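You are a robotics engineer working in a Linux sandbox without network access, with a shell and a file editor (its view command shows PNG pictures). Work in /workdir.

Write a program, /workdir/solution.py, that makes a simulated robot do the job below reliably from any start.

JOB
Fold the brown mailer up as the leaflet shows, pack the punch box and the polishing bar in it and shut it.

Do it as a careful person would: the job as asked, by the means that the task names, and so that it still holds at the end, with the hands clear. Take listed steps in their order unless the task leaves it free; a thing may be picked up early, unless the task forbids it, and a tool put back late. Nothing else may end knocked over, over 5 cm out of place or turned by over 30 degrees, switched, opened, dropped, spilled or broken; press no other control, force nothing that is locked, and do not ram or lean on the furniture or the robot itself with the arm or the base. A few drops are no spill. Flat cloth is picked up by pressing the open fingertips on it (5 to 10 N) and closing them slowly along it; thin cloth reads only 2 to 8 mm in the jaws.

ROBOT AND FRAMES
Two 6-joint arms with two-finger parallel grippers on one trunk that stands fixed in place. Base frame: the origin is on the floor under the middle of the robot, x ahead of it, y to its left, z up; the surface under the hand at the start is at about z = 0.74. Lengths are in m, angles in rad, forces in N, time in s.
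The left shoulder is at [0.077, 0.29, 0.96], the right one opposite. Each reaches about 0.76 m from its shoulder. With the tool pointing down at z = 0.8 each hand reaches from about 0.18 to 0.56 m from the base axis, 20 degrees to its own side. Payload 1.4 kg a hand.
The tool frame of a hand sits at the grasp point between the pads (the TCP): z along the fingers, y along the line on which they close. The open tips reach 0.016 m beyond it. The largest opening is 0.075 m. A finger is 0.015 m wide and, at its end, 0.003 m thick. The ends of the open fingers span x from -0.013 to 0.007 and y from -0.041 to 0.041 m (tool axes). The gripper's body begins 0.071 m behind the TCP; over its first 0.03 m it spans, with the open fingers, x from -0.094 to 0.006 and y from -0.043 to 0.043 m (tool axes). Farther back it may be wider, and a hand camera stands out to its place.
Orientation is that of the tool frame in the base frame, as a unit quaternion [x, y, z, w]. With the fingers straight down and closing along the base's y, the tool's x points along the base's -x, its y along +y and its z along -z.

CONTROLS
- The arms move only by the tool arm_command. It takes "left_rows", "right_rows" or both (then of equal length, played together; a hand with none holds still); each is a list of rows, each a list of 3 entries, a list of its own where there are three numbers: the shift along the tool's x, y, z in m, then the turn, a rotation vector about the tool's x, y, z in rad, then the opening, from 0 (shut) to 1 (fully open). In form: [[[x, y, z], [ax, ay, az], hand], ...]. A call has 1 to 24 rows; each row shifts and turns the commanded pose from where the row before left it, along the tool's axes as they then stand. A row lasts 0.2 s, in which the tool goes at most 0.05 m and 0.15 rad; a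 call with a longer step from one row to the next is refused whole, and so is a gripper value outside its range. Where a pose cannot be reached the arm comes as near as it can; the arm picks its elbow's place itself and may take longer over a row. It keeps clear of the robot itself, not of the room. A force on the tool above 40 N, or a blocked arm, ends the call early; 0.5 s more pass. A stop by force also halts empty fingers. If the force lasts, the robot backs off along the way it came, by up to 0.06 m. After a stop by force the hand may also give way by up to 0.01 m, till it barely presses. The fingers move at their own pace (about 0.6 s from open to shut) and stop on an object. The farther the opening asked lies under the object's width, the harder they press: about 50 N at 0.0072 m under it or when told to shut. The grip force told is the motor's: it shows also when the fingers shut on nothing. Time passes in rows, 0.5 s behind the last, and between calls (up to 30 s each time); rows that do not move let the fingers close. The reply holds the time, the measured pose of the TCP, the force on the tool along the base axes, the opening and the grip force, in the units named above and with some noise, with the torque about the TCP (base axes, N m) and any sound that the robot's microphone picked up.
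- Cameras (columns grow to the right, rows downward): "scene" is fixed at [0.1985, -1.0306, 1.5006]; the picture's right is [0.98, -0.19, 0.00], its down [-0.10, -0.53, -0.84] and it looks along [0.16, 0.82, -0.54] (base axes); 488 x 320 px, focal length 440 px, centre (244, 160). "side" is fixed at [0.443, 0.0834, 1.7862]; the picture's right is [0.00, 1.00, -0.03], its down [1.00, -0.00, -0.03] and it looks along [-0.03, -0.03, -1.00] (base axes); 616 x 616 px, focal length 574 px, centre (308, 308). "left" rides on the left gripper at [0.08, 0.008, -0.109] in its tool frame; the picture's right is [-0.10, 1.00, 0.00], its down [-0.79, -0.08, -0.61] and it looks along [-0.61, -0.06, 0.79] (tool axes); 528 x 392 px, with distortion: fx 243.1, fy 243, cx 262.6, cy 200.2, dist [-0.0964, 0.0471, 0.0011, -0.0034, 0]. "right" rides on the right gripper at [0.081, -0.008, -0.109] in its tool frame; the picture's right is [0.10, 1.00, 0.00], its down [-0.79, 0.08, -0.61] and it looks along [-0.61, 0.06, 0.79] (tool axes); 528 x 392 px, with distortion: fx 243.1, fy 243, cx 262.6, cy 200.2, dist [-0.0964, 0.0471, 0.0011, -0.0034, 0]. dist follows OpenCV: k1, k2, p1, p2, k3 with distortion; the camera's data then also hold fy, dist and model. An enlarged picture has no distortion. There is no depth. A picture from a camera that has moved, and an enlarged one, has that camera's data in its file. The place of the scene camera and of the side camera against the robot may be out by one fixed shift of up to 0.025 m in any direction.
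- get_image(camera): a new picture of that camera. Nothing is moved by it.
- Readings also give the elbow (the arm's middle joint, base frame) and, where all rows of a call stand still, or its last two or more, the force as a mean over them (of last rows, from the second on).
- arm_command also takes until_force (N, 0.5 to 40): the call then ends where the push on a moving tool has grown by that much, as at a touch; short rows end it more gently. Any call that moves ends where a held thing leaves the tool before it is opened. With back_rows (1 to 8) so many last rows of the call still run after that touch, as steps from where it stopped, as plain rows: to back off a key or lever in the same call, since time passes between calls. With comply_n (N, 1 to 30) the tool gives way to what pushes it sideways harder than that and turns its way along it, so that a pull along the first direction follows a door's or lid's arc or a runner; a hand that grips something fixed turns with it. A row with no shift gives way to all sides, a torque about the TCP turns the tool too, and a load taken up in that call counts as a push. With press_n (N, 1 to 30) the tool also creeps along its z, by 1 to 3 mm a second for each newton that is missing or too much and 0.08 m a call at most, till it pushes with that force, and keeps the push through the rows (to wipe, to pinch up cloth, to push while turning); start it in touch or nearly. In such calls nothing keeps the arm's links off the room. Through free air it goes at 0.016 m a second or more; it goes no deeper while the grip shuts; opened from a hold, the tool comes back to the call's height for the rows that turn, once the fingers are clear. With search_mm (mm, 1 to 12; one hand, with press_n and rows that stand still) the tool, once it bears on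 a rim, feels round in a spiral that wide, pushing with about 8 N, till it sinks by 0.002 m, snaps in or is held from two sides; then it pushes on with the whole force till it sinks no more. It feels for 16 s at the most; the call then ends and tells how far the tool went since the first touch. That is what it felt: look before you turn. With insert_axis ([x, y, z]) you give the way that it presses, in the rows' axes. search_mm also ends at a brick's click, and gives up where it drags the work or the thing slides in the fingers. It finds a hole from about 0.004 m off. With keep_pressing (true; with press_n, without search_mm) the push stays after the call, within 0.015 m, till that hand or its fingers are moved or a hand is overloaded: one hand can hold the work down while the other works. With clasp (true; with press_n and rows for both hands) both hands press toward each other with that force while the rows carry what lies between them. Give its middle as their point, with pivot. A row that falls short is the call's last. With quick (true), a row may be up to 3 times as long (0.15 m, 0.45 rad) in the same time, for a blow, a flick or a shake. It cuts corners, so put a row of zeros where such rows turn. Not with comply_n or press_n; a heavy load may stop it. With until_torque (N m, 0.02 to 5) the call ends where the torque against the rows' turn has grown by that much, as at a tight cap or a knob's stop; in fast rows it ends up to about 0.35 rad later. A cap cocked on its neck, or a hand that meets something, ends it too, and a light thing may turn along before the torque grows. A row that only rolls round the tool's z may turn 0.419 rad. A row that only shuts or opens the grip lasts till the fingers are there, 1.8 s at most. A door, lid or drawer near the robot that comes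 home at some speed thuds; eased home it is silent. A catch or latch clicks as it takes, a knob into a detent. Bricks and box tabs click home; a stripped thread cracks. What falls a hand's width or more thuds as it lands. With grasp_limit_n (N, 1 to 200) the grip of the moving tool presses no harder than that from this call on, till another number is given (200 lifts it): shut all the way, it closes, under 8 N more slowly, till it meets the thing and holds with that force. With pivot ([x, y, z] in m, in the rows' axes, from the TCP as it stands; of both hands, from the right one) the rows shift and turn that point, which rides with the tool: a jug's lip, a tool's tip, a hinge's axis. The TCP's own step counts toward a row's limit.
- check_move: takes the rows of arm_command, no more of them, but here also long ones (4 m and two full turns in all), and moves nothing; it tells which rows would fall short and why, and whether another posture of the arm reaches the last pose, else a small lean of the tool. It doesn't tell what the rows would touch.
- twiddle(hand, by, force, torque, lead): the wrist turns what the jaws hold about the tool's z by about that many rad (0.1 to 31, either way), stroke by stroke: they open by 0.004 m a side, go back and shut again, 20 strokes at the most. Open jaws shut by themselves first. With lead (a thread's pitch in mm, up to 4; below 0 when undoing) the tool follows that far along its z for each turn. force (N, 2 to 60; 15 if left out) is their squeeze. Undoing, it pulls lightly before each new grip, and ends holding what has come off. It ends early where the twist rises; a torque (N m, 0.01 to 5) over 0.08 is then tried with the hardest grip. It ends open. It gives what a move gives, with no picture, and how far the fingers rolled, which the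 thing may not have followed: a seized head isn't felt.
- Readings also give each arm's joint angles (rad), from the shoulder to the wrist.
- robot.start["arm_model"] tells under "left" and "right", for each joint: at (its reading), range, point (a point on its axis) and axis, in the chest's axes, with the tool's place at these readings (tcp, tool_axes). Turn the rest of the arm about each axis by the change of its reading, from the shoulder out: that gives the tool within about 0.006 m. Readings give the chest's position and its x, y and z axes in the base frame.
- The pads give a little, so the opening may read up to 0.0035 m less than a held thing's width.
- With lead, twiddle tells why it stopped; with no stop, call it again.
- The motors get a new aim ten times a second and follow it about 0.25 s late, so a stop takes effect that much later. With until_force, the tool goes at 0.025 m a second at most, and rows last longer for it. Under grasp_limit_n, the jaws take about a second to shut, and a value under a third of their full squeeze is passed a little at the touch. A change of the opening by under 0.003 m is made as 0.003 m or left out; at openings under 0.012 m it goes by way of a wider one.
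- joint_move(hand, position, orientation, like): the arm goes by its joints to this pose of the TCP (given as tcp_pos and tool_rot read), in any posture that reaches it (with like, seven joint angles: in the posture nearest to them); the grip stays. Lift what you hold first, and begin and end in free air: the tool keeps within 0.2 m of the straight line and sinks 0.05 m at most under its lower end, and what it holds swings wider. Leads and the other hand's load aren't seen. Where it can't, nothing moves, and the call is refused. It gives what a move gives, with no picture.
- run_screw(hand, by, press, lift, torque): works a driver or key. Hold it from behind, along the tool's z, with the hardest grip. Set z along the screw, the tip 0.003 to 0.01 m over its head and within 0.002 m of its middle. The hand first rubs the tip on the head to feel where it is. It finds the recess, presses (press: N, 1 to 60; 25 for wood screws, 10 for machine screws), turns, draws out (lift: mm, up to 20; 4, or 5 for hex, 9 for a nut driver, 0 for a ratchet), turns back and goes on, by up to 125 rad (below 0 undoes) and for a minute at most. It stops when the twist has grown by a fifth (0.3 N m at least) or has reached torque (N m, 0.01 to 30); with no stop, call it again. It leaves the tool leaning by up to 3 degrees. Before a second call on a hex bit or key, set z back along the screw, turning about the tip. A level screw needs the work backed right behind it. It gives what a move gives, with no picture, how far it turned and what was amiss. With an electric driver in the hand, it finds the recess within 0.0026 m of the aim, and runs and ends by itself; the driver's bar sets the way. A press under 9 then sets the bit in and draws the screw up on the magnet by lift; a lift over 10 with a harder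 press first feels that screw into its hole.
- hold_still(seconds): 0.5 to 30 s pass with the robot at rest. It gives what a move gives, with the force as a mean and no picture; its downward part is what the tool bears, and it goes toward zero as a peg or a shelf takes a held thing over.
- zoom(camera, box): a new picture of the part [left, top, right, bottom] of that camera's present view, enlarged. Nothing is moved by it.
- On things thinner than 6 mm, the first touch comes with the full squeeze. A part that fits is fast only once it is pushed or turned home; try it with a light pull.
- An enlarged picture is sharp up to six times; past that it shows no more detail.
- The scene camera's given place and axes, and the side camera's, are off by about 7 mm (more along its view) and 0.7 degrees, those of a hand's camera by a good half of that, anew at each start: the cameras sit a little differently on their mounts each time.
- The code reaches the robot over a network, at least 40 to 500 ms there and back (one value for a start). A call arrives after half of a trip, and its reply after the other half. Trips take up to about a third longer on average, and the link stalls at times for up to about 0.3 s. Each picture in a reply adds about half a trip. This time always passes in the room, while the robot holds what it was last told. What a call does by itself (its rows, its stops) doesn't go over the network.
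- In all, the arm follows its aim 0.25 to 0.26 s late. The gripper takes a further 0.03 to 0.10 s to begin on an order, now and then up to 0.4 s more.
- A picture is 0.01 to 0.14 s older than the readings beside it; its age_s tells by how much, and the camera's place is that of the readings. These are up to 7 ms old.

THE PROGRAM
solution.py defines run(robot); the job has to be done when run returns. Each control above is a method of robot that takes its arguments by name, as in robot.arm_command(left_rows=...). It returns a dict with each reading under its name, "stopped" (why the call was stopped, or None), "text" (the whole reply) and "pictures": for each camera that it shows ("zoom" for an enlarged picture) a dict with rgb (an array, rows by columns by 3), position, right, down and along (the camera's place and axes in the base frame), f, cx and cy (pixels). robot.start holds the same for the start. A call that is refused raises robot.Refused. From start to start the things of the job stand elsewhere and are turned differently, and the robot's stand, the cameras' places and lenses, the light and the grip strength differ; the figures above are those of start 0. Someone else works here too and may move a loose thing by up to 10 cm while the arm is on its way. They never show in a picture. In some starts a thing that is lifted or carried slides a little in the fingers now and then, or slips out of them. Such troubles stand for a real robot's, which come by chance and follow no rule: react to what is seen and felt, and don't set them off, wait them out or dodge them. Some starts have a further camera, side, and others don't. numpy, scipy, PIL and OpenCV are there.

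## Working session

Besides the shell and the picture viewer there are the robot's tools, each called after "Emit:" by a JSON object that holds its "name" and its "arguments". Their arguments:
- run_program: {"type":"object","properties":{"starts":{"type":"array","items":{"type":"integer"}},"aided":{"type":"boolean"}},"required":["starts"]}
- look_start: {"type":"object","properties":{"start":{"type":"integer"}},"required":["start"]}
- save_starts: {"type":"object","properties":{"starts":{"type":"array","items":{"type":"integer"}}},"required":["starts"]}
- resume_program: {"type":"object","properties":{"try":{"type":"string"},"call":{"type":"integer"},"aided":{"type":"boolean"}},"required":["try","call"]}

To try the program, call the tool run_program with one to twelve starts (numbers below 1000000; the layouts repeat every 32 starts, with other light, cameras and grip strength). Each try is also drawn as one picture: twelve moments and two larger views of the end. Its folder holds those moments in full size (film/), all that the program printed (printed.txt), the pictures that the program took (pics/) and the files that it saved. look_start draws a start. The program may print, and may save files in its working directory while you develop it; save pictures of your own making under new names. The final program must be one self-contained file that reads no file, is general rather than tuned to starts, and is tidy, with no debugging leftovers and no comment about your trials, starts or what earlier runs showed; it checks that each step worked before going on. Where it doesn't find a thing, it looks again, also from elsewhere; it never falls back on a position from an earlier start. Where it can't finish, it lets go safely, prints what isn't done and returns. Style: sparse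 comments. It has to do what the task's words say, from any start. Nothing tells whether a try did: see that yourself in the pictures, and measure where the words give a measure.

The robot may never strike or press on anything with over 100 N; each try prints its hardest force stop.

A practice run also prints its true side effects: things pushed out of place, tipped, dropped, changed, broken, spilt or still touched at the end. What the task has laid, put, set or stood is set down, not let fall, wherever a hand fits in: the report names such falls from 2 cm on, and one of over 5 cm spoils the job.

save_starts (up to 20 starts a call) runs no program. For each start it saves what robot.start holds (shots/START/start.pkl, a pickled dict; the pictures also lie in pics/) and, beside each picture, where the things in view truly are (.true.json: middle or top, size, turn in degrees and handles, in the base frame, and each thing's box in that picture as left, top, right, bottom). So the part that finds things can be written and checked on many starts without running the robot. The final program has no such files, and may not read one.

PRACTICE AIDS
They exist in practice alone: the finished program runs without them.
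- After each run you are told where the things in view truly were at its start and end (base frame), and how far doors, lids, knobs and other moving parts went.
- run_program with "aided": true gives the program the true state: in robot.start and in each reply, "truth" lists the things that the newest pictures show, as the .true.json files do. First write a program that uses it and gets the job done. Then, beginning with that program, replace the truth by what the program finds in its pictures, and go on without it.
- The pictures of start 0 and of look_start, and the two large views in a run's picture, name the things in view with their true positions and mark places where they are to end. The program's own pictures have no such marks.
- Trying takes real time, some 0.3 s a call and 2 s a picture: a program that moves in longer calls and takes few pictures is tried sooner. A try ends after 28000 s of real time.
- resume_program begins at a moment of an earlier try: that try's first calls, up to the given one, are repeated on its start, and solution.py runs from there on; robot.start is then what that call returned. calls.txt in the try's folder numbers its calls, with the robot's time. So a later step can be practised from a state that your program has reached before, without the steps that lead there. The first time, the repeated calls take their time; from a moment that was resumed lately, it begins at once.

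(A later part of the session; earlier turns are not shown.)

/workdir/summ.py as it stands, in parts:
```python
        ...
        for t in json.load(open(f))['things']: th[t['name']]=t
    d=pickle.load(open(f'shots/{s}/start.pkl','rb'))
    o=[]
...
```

View /workdir/pics/side0.png

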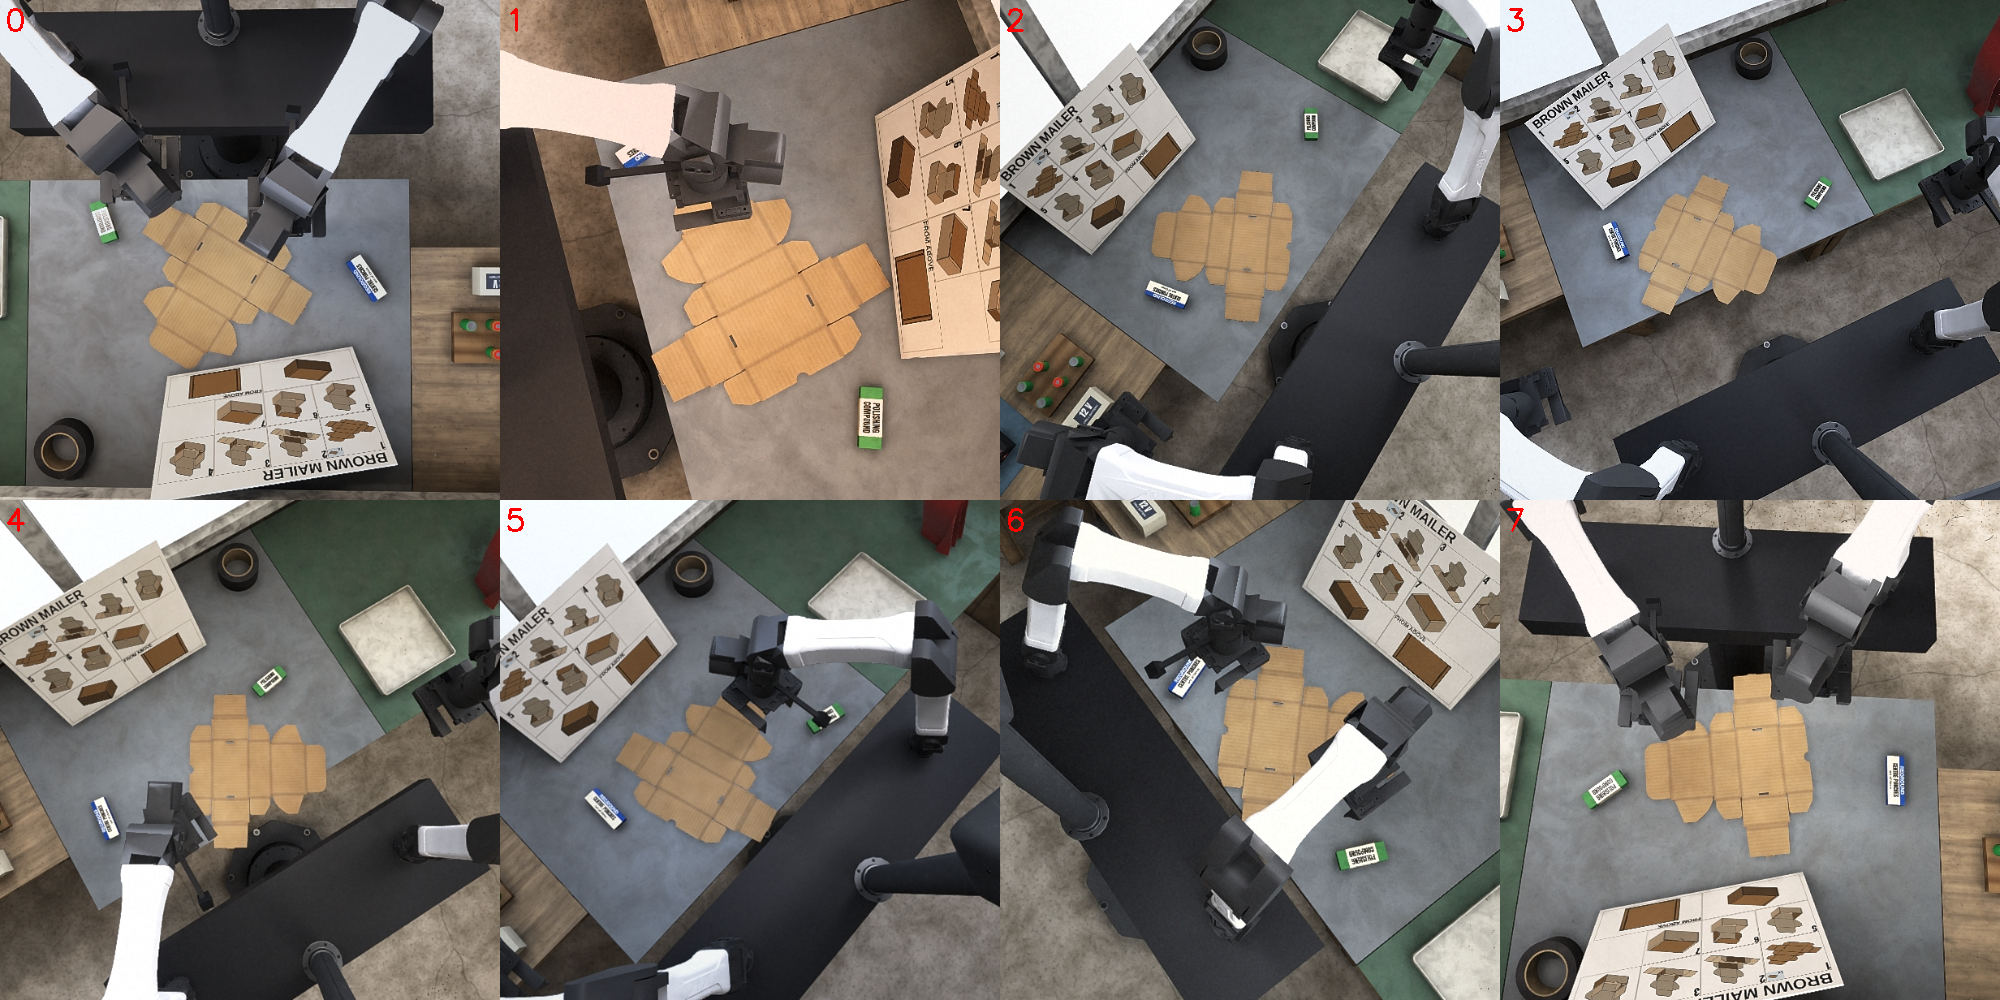

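View /workdir/pics/side1.png

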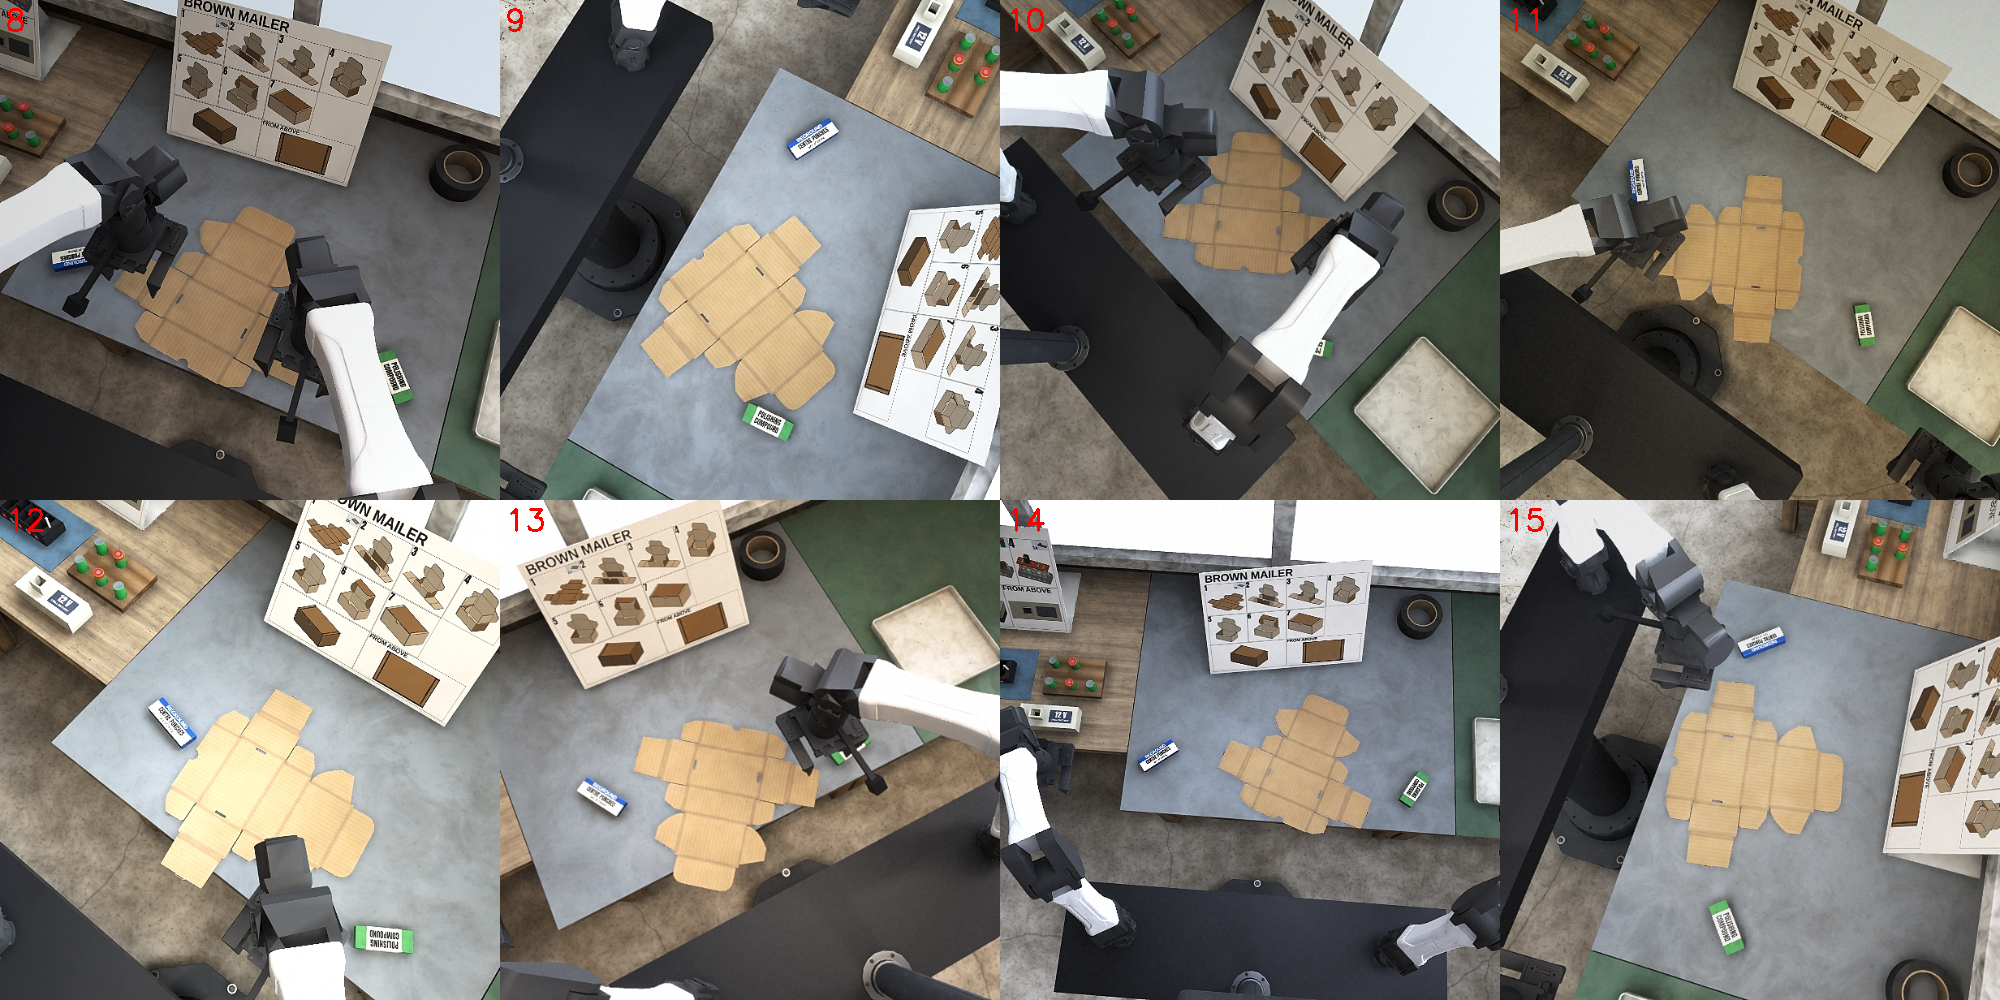

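View /workdir/pics/side2.png

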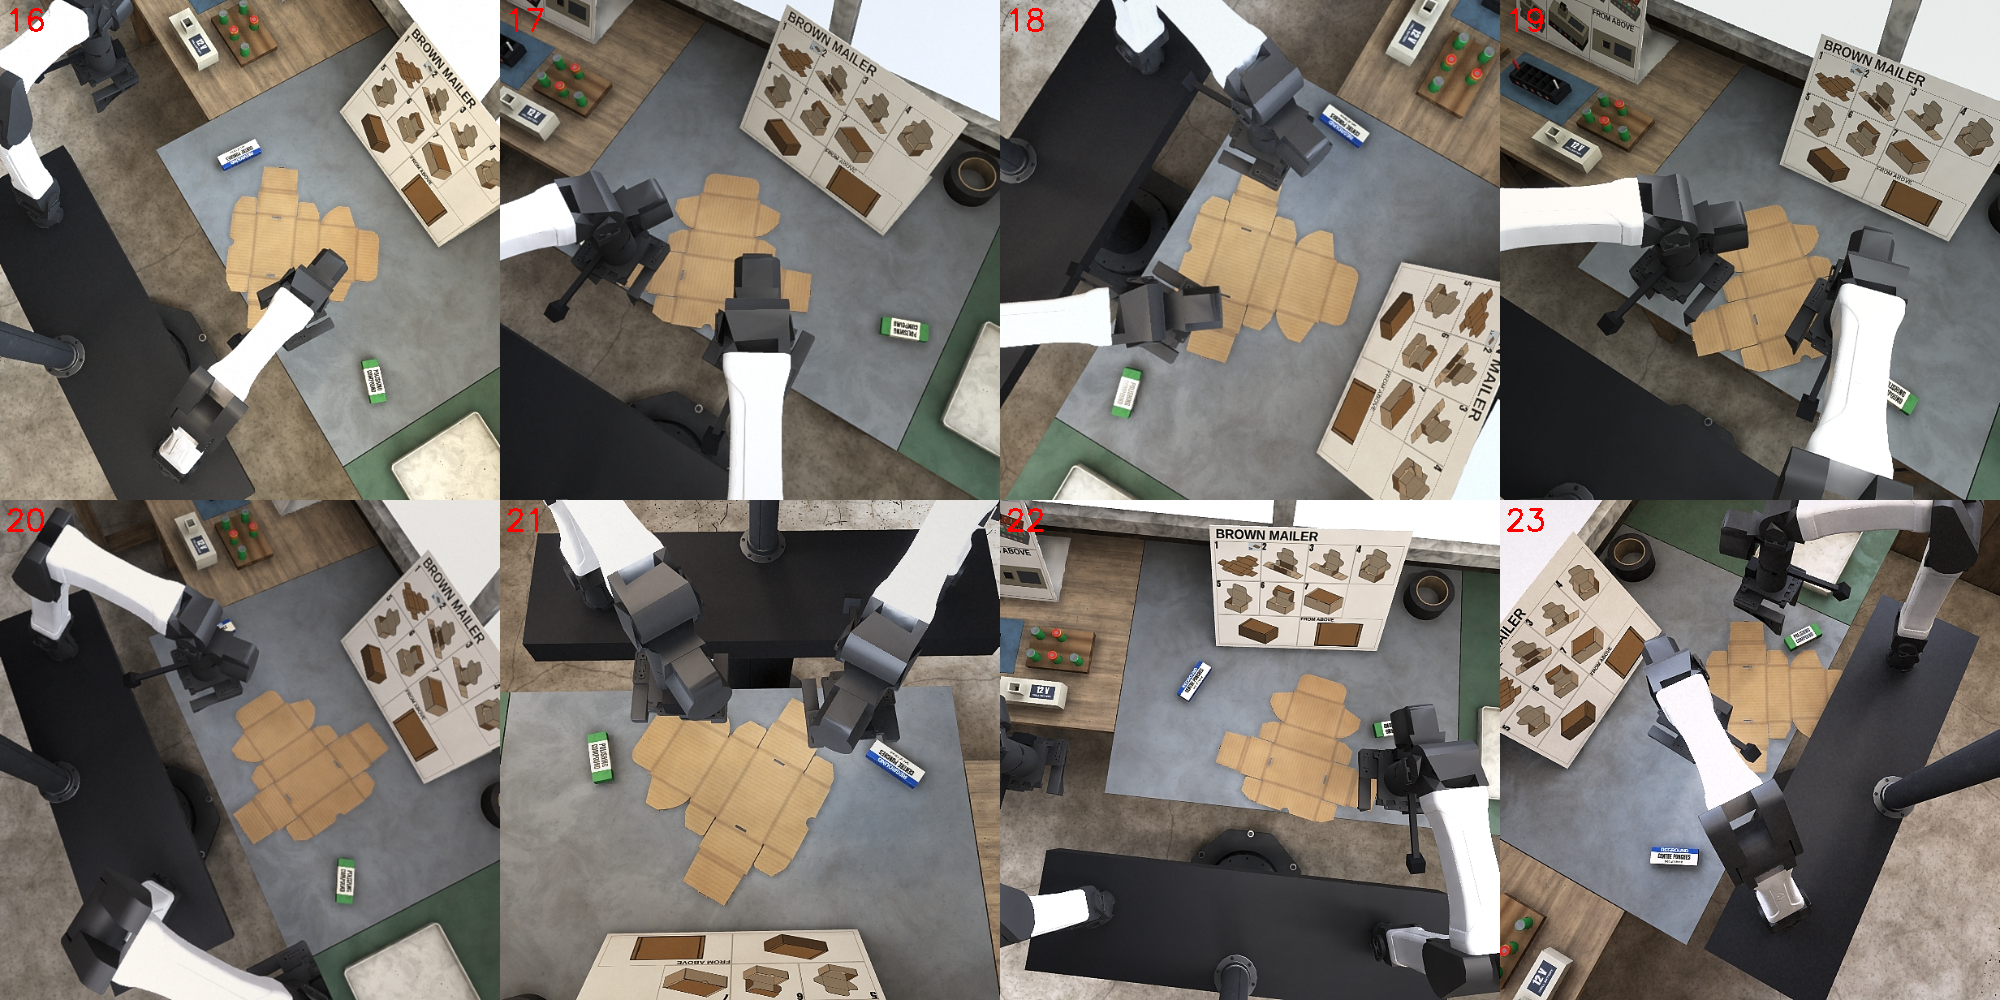

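View /workdir/pics/side3.png

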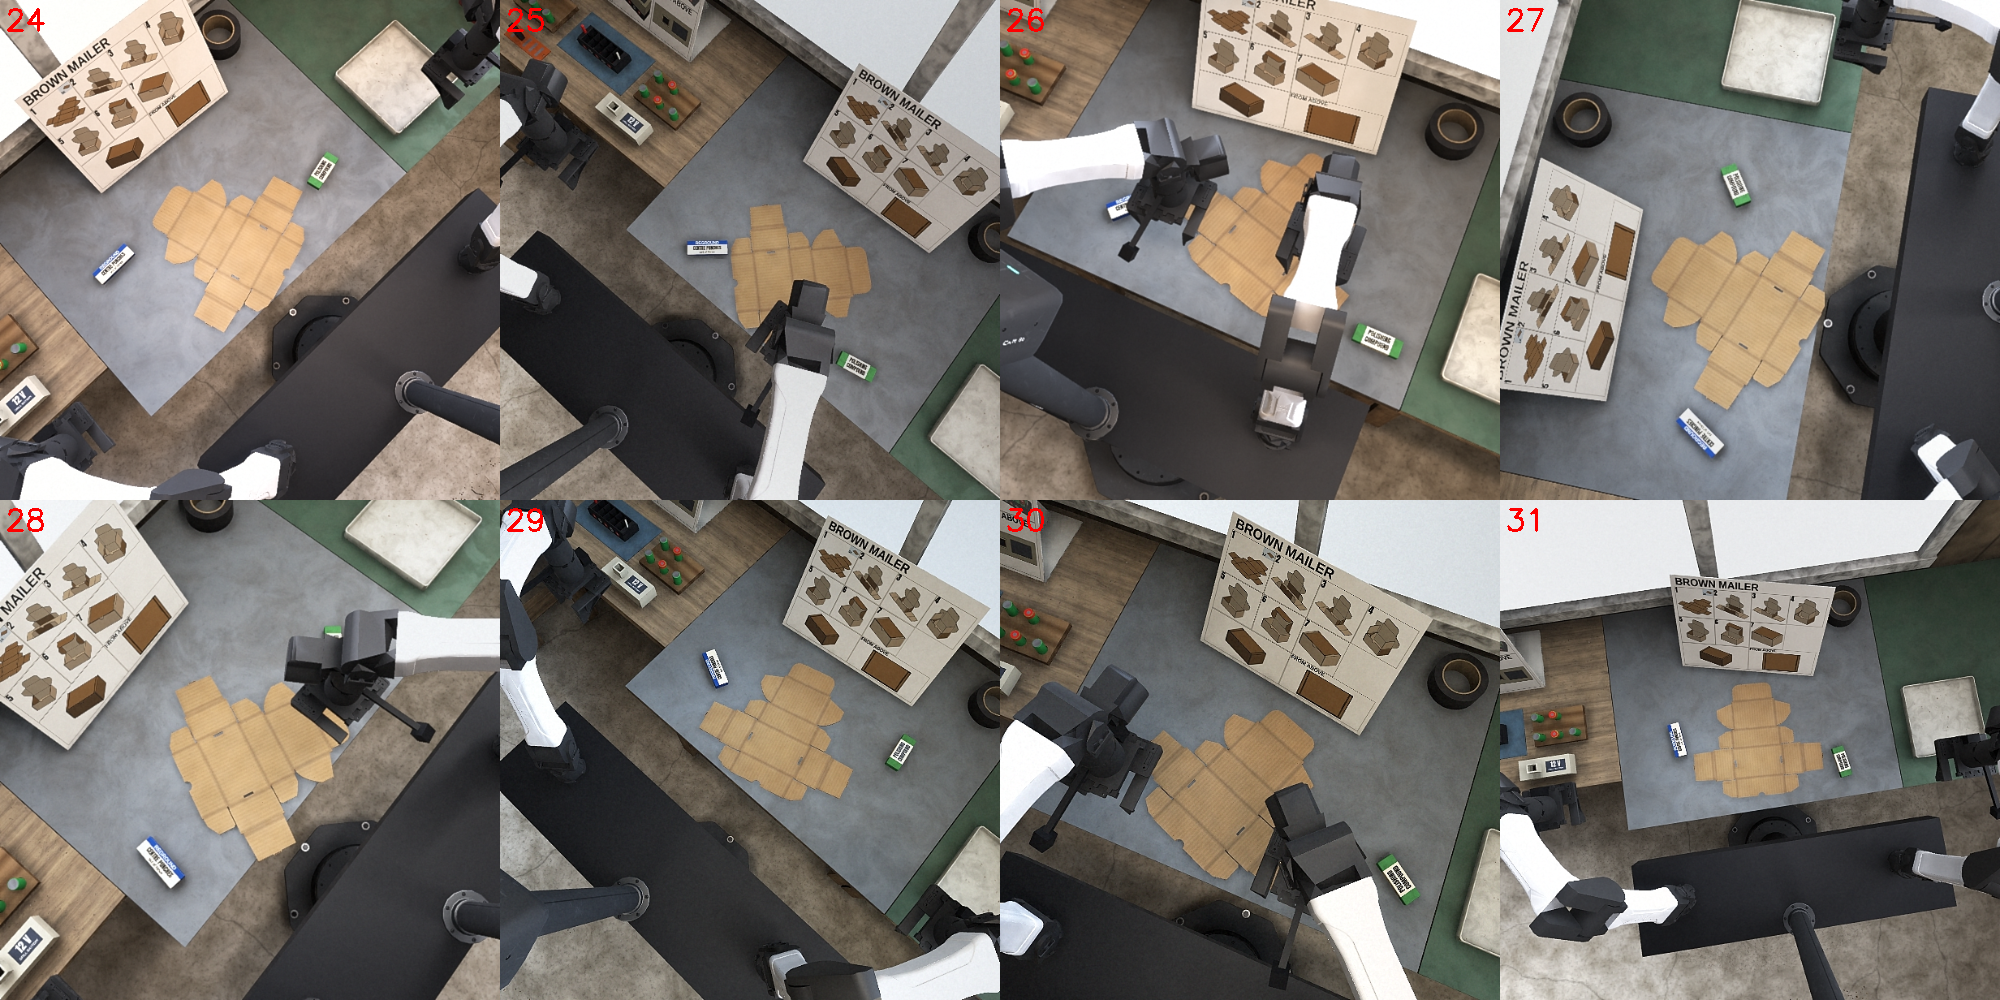

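```bash
cd /workdir; cat > solution.py <<'E'
import json, pickle, numpy as np, cv2
def run(robot):
    print(json.dumps(robot.start.get('truth')))
    print([m for m in dir(robot) if not m.startswith('_')])
    p=robot.start['pictures']['side']
    print({k:v for k,v in p.items() if k!='rgb'})
    for box in ([330,50,616,340],[400,80,530,210],[470,140,600,270],[350,140,480,270],[420,200,550,330],[170,250,420,500]):
        r=robot.zoom(camera='side',box=box)
        z=r['pictures']['zoom']
        print(r['text'][:600], z['rgb'].shape,{k:v for k,v in z.items() if k!='rgb'})
E
```

```text
(no output)
```

Emit:
{"name": "run_program", "arguments": {"starts": [29], "aided": true}}

```text
start 29: the program ran to its end; ended at 5 s after 6 calls; force stops 0; side effects: none; picture: runs/003_start29/film.png
truly, at the start (base frame, m): brown mailer middle [0.435, 0.003, 0.741], turned -76.0 degrees; punch box middle [0.496, 0.27, 0.748], turned 63.0 degrees; brown mailer inside top [0.439, 0.004, 0.743], turned -76.0 degrees; polishing bar middle [0.639, -0.245, 0.748], turned 7.0 degrees; battery cover middle [0.53, 0.635, 0.77], turned -90.0 degrees; white tray middle [0.5, -0.61, 0.752], turned -90.0 degrees; battery cell middle [0.625, 0.535, 0.765], turned 90.0 degrees; battery cell middle [0.625, 0.59, 0.765], turned 90.0 degrees; battery cell middle [0.625, 0.645, 0.765], turned 90.0 degrees; cell block middle [0.655, 0.59, 0.748], turned -90.0 degrees; battery cell middle [0.685, 0.59, 0.765], turned 90.0 degrees; battery cell middle [0.685, 0.645, 0.765], turned 90.0 degrees; brown mailer right inner wall middle [0.477, -0.165, 0.741], turned to -0.0 degrees (shut 90.0, open 0.0); brown mailer left inner wall middle [0.393, 0.171, 0.741],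 turned to -0.0 degrees (shut 90.0, open 0.0); brown mailer right front ear middle [0.385, -0.108, 0.741], turned to -0.0 degrees (shut 90.0, open 0.0); brown mailer right wall top middle [0.469, -0.134, 0.741], turned to -0.0 degrees (shut 90.0, open 0.0)
truly, at the end (base frame, m): brown mailer middle [0.435, 0.003, 0.741], turned -76.0 degrees; punch box middle [0.496, 0.27, 0.748], turned 63.0 degrees; brown mailer inside top [0.439, 0.004, 0.743], turned -76.0 degrees; polishing bar middle [0.639, -0.245, 0.748], turned 7.0 degrees; battery cover middle [0.53, 0.635, 0.77], turned -90.0 degrees; white tray middle [0.5, -0.61, 0.752], turned -90.0 degrees; battery cell middle [0.625, 0.535, 0.765], turned 90.0 degrees; battery cell middle [0.625, 0.59, 0.765], turned 90.0 degrees; battery cell middle [0.625, 0.645, 0.765], turned 90.0 degrees; cell block middle [0.655, 0.59, 0.748], turned -90.0 degrees; battery cell middle [0.685, 0.59, 0.765], turned 90.0 degrees; battery cell middle [0.685, 0.645, 0.765], turned 90.0 degrees; brown mailer right inner wall middle [0.477, -0.165, 0.741], turned to -0.0 degrees (shut 90.0, open 0.0); brown mailer left inner wall middle [0.393, 0.171, 0.741], turned to -0.0 degrees (shut 90.0, open 0.0); brown mailer right front ear middle [0.385, -0.108, 0.741], turned to -0.0 degrees (shut 90.0, open 0.0); brown mailer right wall top middle [0.469, -0.134, 0.741], turned to -0.0 degrees (shut 90.0, open 0.0)
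truly, parts that move: brown mailer right inner wall turns from 90 (shut) to 0 (open) degrees: -0 at the start, -0 to -0 on the way, -0 at the end; brown mailer left inner wall turns from 90 (shut) to 0 (open) degrees: -0 at the start, -0 to -0 on the way, -0 at the end; brown mailer right front ear turns from 90 (shut) to 0 (open) degrees: -0 at the start, -0 to -0 on the way, -0 at the end; brown mailer right wall top turns from 90 (shut) to 0 (open) degrees: -0 at the start, -0 to -0 on the way, -0 at the end
shut_open": [90.0, 0.0]}, {"name": "brown mailer right front ear", "centre": [0.385, -0.108, 0.741], "handles": [[0.392, -0.121, 0.741]], "moves": "turns", "axis": [-0.97, -0.24, 0.0], "pivot": [0.377, -0.088, 0.741], "now": -0.0, "shut_open": [90.0, 0.0]}, {"name": "brown mailer right wall top", "centre": [0.469, -0.134, 0.741], "moves": "turns", "axis": [-0.97, -0.24, 0.0], "pivot": [0.468, -0.13, 0.741], "now": -0.0, "shut_open": [90.0, 0.0]}]
['Refused', 'start']
{'position': array([ 0.1518, -0.1592,  1.8017]), 'right': array([ 0.6599, -0.7514,  0.    ]), 'down': array([-0.7202, -0.6325, -0.2852]), 'along': array([ 0.2143,  0.1882, -0.9585]), 'f': 535.8, 'cx': 308.0, 'cy': 308.0, 'age_s': 0.115}
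2.12 times; it has an f, cx and cy of its own (616, 616, 3) {'position': array([ 0.1518, -0.1592,  1.8017]), 'right': array([ 0.6599, -0.7514,  0.    ]), 'down': array([-0.7202, -0.6325, -0.2852]), 'along': array([ 0.2143,  0.1882, -0.9585]), 'f': 1138.2, 'cx': -38.2, 'cy': 548.0, 'age_s': 0.102}
4.74 times; it has an f, cx and cy of its own (616, 616, 3) {'position': array([ 0.1518, -0.1592,  1.8017]), 'right': array([ 0.6599, -0.7514,  0.    ]), 'down': array([-0.7202, -0.6325, -0.2852]), 'along': array([ 0.2143,  0.1882, -0.9585]), 'f': 2539.0, 'cx': -435.9, 'cy': 1080.4, 'age_s': 0.126}
4.74 times; it has an f, cx and cy of its own (616, 616, 3) {'position': array([ 0.1518, -0.1592,  1.8017]), 'right': array([ 0.6599, -0.7514,  0.    ]), 'down': array([-0.7202, -0.6325, -0.2852]), 'along': array([ 0.2143,  0.1882, -0.9585]), 'f': 2539.0, 'cx': -767.6, 'cy': 796.1, 'age_s': 0.097}
4.74 times; it has an f, cx and cy of its own (616, 616, 3) {'position': array([ 0.1518, -0.1592,  1.8017]), 'right': array([ 0.6599, -0.7514,  0.    ]), 'down': array([-0.7202, -0.6325, -0.2852]), 'along': array([ 0.2143,  0.1882, -0.9585]), 'f': 2539.0, 'cx': -199.0, 'cy': 796.1, 'age_s': 0.105}
4.74 times; it has an f, cx and cy of its own (616, 616, 3) {'position': array([ 0.1518, -0.1592,  1.8017]), 'right': array([ 0.6599, -0.7514,  0.    ]), 'down': array([-0.7202, -0.6325, -0.2852]), 'along': array([ 0.2143,  0.1882, -0.9585]), 'f': 2539.0, 'cx': -530.7, 'cy': 511.8, 'age_s': 0.102}
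2.46 times; it has an f, cx and cy of its own (616, 616, 3) {'position': array([ 0.1518, -0.1592,  1.8017]), 'right': array([ 0.6599, -0.7514,  0.    ]), 'down': array([-0.7202, -0.6325, -0.2852]), 'along': array([ 0.2143,  0.1882, -0.9585]), 'f': 1320.3, 'cx': 340.0, 'cy': 142.9, 'age_s': 0.1}
```

```bash
cd /workdir; ls -R runs/003_start29 | head -50; cat runs/003_start29/calls.txt; cat runs/003_start29/printed.txt | head -c 3000; python3 -c "
import cv2,numpy as np,glob
fs=sorted(glob.glob('runs/003_start29/pics/*zoom*.png'));print(fs)
ims=[cv2.imread(f) for f in fs]
cv2.imwrite('pics/a.png',np.vstack([np.hstack(ims[:3]),np.hstack(ims[3:6])]))
"
```

```text
runs/003_start29:
calls.txt
film
film.png
pics
printed.txt
solution.py

runs/003_start29/film:
00_0s.png
01_0s.png
02_0s.png
03_0s.png
04_0s.png
05_0s.png
06_5s.png
07_5s.png
08_5s.png
09_5s.png
10_5s.png
11_5s.png

runs/003_start29/pics:
000_left.json
000_left.png
000_right.json
000_right.png
000_scene.json
000_scene.png
000_side.json
000_side.png
001_zoom.json
001_zoom.png
002_zoom.json
002_zoom.png
003_zoom.json
003_zoom.png
004_zoom.json
004_zoom.png
005_zoom.json
005_zoom.png
006_zoom.json
006_zoom.png
1 0.3 s zoom
2 1.1 s zoom
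3 1.8 s zoom
4 2.6 s zoom
5 3.4 s zoom
6 4.1 s zoom
[{"name": "brown mailer", "centre": [0.435, 0.003, 0.741], "size": [0.156, 0.095, 0.003], "yaw": -76.0, "tilt": 0, "foot_top_z": [0.74, 0.743]}, {"name": "punch box", "centre": [0.496, 0.27, 0.748], "size": [0.105, 0.036, 0.017], "yaw": 63.0, "tilt": 0, "foot_top_z": [0.74, 0.757]}, {"name": "brown mailer inside", "top": [0.439, 0.004, 0.743], "size": [0.112, 0.068], "yaw": -76.0}, {"name": "polishing bar", "centre": [0.639, -0.245, 0.748], "size": [0.095, 0.036, 0.017], "yaw": 7.0, "tilt": 0, "foot_top_z": [0.74, 0.757]}, {"name": "battery cover", "centre": [0.53, 0.635, 0.77], "size": [0.154, 0.06, 0.06], "yaw": -90.0, "tilt": 0, "foot_top_z": [0.74, 0.8]}, {"name": "white tray", "centre": [0.5, -0.61, 0.752], "size": [0.23, 0.23, 0.025], "yaw": -90.0, "tilt": 0, "foot_top_z": [0.74, 0.765]}, {"name": "battery cell", "centre": [0.625, 0.535, 0.765], "size": [0.022, 0.022, 0.043], "yaw": 90.0, "tilt": 180, "foot_top_z": [0.744, 0.787]}, {"name": "battery cell", "centre": [0.625, 0.59, 0.765], "size": [0.022, 0.022, 0.043], "yaw": 90.0, "tilt": 0, "foot_top_z": [0.744, 0.787]}, {"name": "battery cell", "centre": [0.625, 0.645, 0.765], "size": [0.022, 0.022, 0.043], "yaw": 90.0, "tilt": 180, "foot_top_z": [0.744, 0.787]}, {"name": "cell block", "centre": [0.655, 0.59, 0.748], "size": [0.16, 0.11, 0.016], "yaw": -90.0, "tilt": 0, "foot_top_z": [0.74, 0.756]}, {"name": "battery cell", "centre": [0.685, 0.59, 0.765], "size": [0.022, 0.022, 0.043], "yaw": 90.0, "tilt": 0, "foot_top_z": [0.744, 0.787]}, {"name": "battery cell", "centre": [0.685, 0.645, 0.765], "size": [0.022, 0.022, 0.043], "yaw": 90.0, "tilt": 180, "foot_top_z": [0.744, 0.787]}, {"name": "brown mailer right inner wall", "centre": [0.477, -0.165, 0.741], "handles":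 [[0.482, -0.185, 0.741]], "moves": "turns", "axis": [-0.97, -0.24, 0.0], "pivot": [0.47, -0.137, 0.741], "now": -0.0, "shut_open": [90.0, 0.0]}, {"name": "brown mailer left inner wall", "centre": [0.393, 0.171, 0.741], "handles": [[0.388, 0.192, 0.741]], "moves": "turns", "axis": [0.97, 0.24, 0.0], "pivot": [0.4, 0.143, 0.741], "now": -0.0, "shut_open": [90.0, 0.0]}, {"name": "brown mailer right front ear", "centre": [0.385, -0.108, 0.741], "handles": [[0.392, -0.121, 0.741]], "moves": "turns", "axis": [-0.97, -0.24, 0.0], "pivot": [0.377, -0.088, 0.741], "now": -0.0, "shut_open": [90.0, 0.0]}, {"name": "brown mailer right wall top", "centre": [0.469, -0.134, 0.741], "moves": "turns", "axis": [-0.97, -0.24, 0.0], "pivot": [0.468, -0.13, 0.741], "now": -0.0, "shut_open": [90.0, 0.0]}]
['Refused', 'start']
{'position': array([ 0.1518, -0.1592,  1.8017]), 'right': array([ 0.6599, -0.7514,  0.    ]), 'down': array([-0.7202, -0.6325, -0.2852]), 'along': array([ 0.2143,  0.1882, -0.9585]), 'f': 535.8, 'cx': 308.0, 'cy': 308.0, 'age_s': 0.115}
2.12 times; it has an f, cx and cy of its own (616, 616, 3) {'position': array([ 0.1518, -0.1592,  1.8017]), 'right': array([ 0.6599, -0.7514,  0.    ]), 'down': array([-0.7202, -0.6325, -0.2['runs/003_start29/pics/001_zoom.png', 'runs/003_start29/pics/002_zoom.png', 'runs/003_start29/pics/003_zoom.png', 'runs/003_start29/pics/004_zoom.png', 'runs/003_start29/pics/005_zoom.png', 'runs/003_start29/pics/006_zoom.png']
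```

View /workdir/pics/a.png

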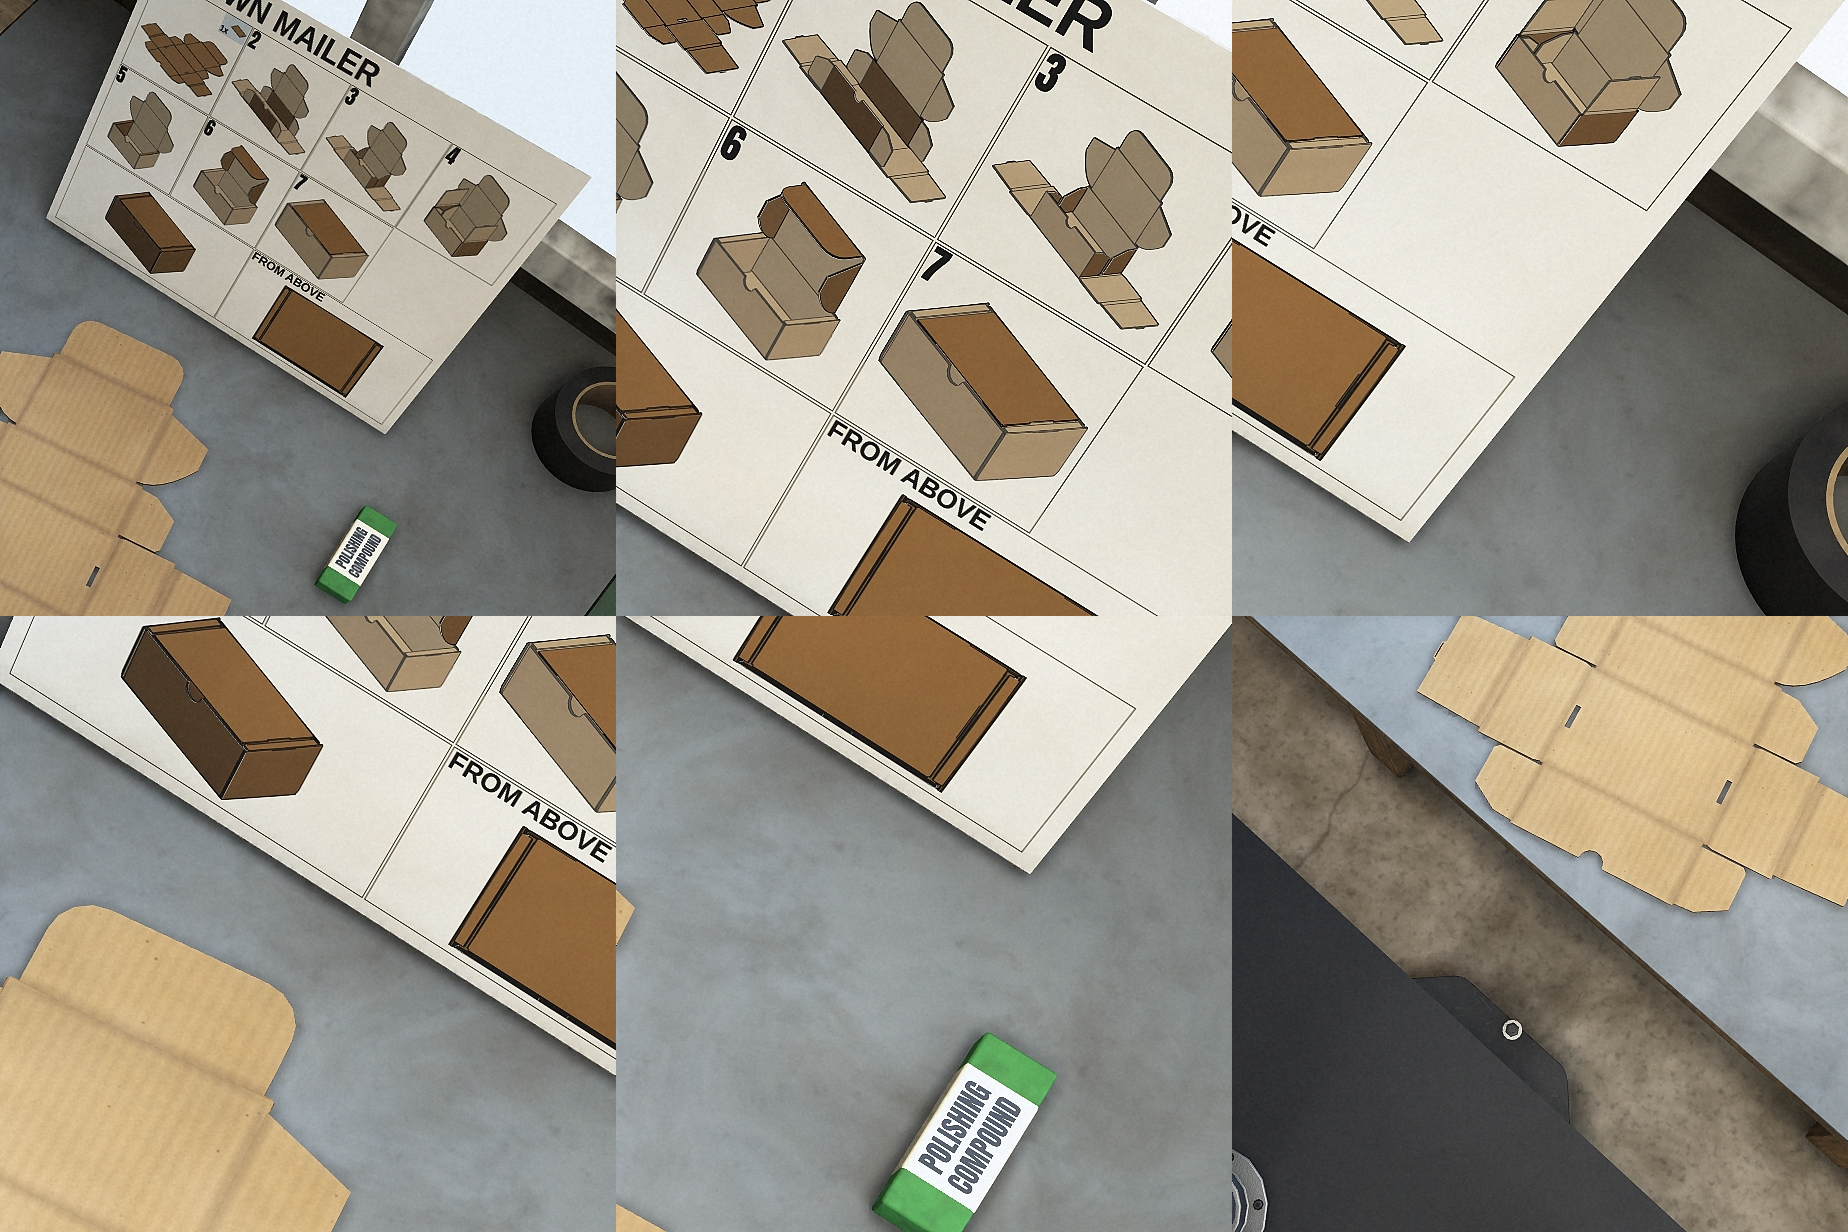

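```bash
cd /workdir; cat > geo.py <<'E'
import json,pickle,glob,numpy as np,collections
acc=collections.defaultdict(list)
for s in range(32):
    th={}
    for f in glob.glob(f'shots/{s}/pics/*.true.json'):
        for t in json.load(open(f))['things']: th[t['name']]=t
    m=th['brown mailer']; a=np.radians(m['yaw']); c=np.array(m['centre'])
    R=np.array([[np.cos(a),np.sin(a),0],[-np.sin(a),np.cos(a),0],[0,0,1]])
    for n,t in th.items():
        if 'pivot' in t and n.startswith('brown'):
            acc[n].append(np.r_[R@(np.array(t['centre'])-c)*1000,R@(np.array(t['pivot'])-c)*1000,R@np.array(t['axis']),R@(np.array(t.get('handles',[c])[0])-c)*1000,t['shut_open']])
np.set_printoptions(precision=1,suppress=True,linewidth=200)
for n,v in sorted(acc.items()): print(n[13:].ljust(18),len(v),np.mean(v,0))
E
python3 geo.py
cat > ortho.py <<'E'
import json,pickle,glob,numpy as np,cv2
def proj(p,P):
    d=P-p['position']; x=d@p['right']; y=d@p['down']; z=d@p['along']
    return np.stack([p['cx']+p['f']*x/z,p['cy']+p['f']*y/z],-1)
ims=[]
for s in (9,27,15,4,2,3,29,14,24):
    d=pickle.load(open(f'shots/{s}/start.pkl','rb'))
    m=[t for t in json.load(open(f'shots/{s}/pics/000_side.true.json'))['things'] if t['name']=='brown mailer'][0]
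    a=np.radians(m['yaw']); c=np.array(m['centre'])
    u,v=np.meshgrid(np.arange(-240,240,.333)/1000,np.arange(300,-140,-.333)/1000)
    P=c+u[...,None]*np.array([np.cos(a),np.sin(a),0])+v[...,None]*np.array([-np.sin(a),np.cos(a),0])+[0,0,.002]
    uv=proj(d['pictures']['side'],P).astype('f4')
    im=cv2.remap(d['pictures']['side']['rgb'],uv[...,0]-.5,uv[...,1]-.5,cv2.INTER_CUBIC)
    ims.append(im)
g0=cv2.cvtColor(ims[0],cv2.COLOR_RGB2LAB)[...,2].astype('f4')
out=[]
for im in ims:
    g=cv2.cvtColor(im,cv2.COLOR_RGB2LAB)[...,2].astype('f4')
    f=lambda g:cv2.GaussianBlur(np.clip((g-138)/12,0,1),(0,0),4)
    W=np.eye(2,3,dtype='f4')
    for sg in (20,4):
      _,W=cv2.findTransformECC(cv2.GaussianBlur(f(g0),(0,0),sg),cv2.GaussianBlur(f(g),(0,0),sg),W,cv2.MOTION_AFFINE,(3,50,1e-5),None,1)
    print(W.ravel())
    out.append(cv2.warpAffine(im,W,im.shape[1::-1],flags=cv2.WARP_INVERSE_MAP|cv2.INTER_LINEAR).astype('f4'))
im=np.mean(out,0).astype('u1')[...,::-1].copy()
for x in range(-240,240,20):
    X=int((x+240)/.333); cv2.line(im,(X,0),(X,12),(0,255,255),1); cv2.putText(im,str(x),(X-12,25),0,.4,(0,255,255))
for y in range(-140,300,20):
    Y=int((300-y)/.333); cv2.line(im,(0,Y),(12,Y),(0,255,255),1); cv2.putText(im,str(y),(14,Y+4),0,.4,(0,255,255))
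cv2.imwrite('pics/a.png',im)
E
python3 ortho.py
```

```text
back wall          24 [-0.  77.2  0.  -0.  47.5  0.   1.  -0.   0.   0.   0.   0.  90.   0. ]
front wall         17 [  0.2 -76.7   0.    0.2 -47.6   0.   -1.   -0.    0.    0.    0.    0.   90.    0. ]
left back ear      19 [ -95.4   75.5    0.   -74.9   77.8    0.     0.     1.     0.  -110.3   71.9    0.    90.     0. ]
left front ear     18 [ -95.3  -75.4    0.   -74.8  -77.8    0.    -0.     1.     0.  -110.3  -71.7    0.    90.     0. ]
left inner wall    20 [-172.9   -0.     0.  -144.2   -0.1    0.    -0.     1.     0.  -194.2   -0.1    0.    90.     0. ]
left lid wing      13 [ -88.3  152.3    0.   -66.9  150.8    0.     0.     1.     0.  -108.8  161.2    0.    90.     0. ]
left outer wall    18 [-107.9   -0.1    0.   -78.1    0.1    0.    -0.     1.     0.     0.     0.     0.    90.     0. ]
left wall top      19 [-140.8   -0.2    0.  -137.3   -0.     0.    -0.     1.     0.     0.     0.     0.    90.     0. ]
lid                15 [  0.  152.5   0.   -0.  106.5   0.    1.   -0.    0.    0.    0.    0.   90.    0. ]
right back ear     22 [ 95.5  75.5   0.   74.9  77.8   0.   -0.   -1.    0.  110.4  71.8   0.   90.    0. ]
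right front ear    19 [ 95.7 -75.3   0.   74.9 -77.6   0.    0.   -1.    0.  110.5 -71.6   0.   90.    0. ]
right inner wall   24 [172.9  -0.    0.  144.2  -0.    0.   -0.   -1.    0.  194.2  -0.    0.   90.    0. ]
right lid wing     14 [ 88.2 152.2   0.   67.  150.7   0.    0.   -1.    0.  108.8 161.2   0.   90.    0. ]
right outer wall   23 [108.1   0.1   0.   78.3   0.1   0.    0.   -1.    0.    0.    0.    0.   90.    0. ]
right wall top     25 [140.9   0.1   0.  137.4  -0.1   0.   -0.   -1.    0.    0.    0.    0.   90.    0. ]
tuck flap          11 [  0.1 224.    0.    0.1 198.    0.    1.   -0.    0.    0.1 242.1   0.   90.    0. ]
[1.00000000e+00 2.01522257e-10 5.28497822e-07 1.10236084e-10
 1.00000000e+00 3.12385367e-07]
[ 1.0043529e+00  2.1703482e-02 -3.1348303e+01 -2.0068781e-02
  1.0046699e+00  1.4249367e+01]
[ 9.9909478e-01  1.3104755e-02  3.9812313e+01 -1.2742310e-02
  9.9976957e-01 -1.4325704e+01]
[ 9.9811125e-01  9.8767970e-03 -1.6314482e+01 -2.1286398e-02
  9.9317867e-01  2.8334985e+00]
[ 0.990068    0.01976372 10.966777   -0.01321332  0.99422574  9.135304  ]
[ 9.8915511e-01 -1.0572312e-02  5.7628239e+01  5.3500985e-03
  9.9374360e-01 -2.6668669e+01]
[ 9.9421281e-01 -1.0103248e-03  2.4228815e+01  4.2558312e-03
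  9.9078220e-01 -5.8021870e+00]
[ 9.9229354e-01 -1.0110954e-05  3.5299702e+01 -1.0575989e-03
  9.9570876e-01 -1.1251878e+00]
[ 1.0032510e+00  5.1677995e-03 -1.0059646e+01 -5.5245631e-03
  1.0051098e+00 -3.7640481e+00]
```

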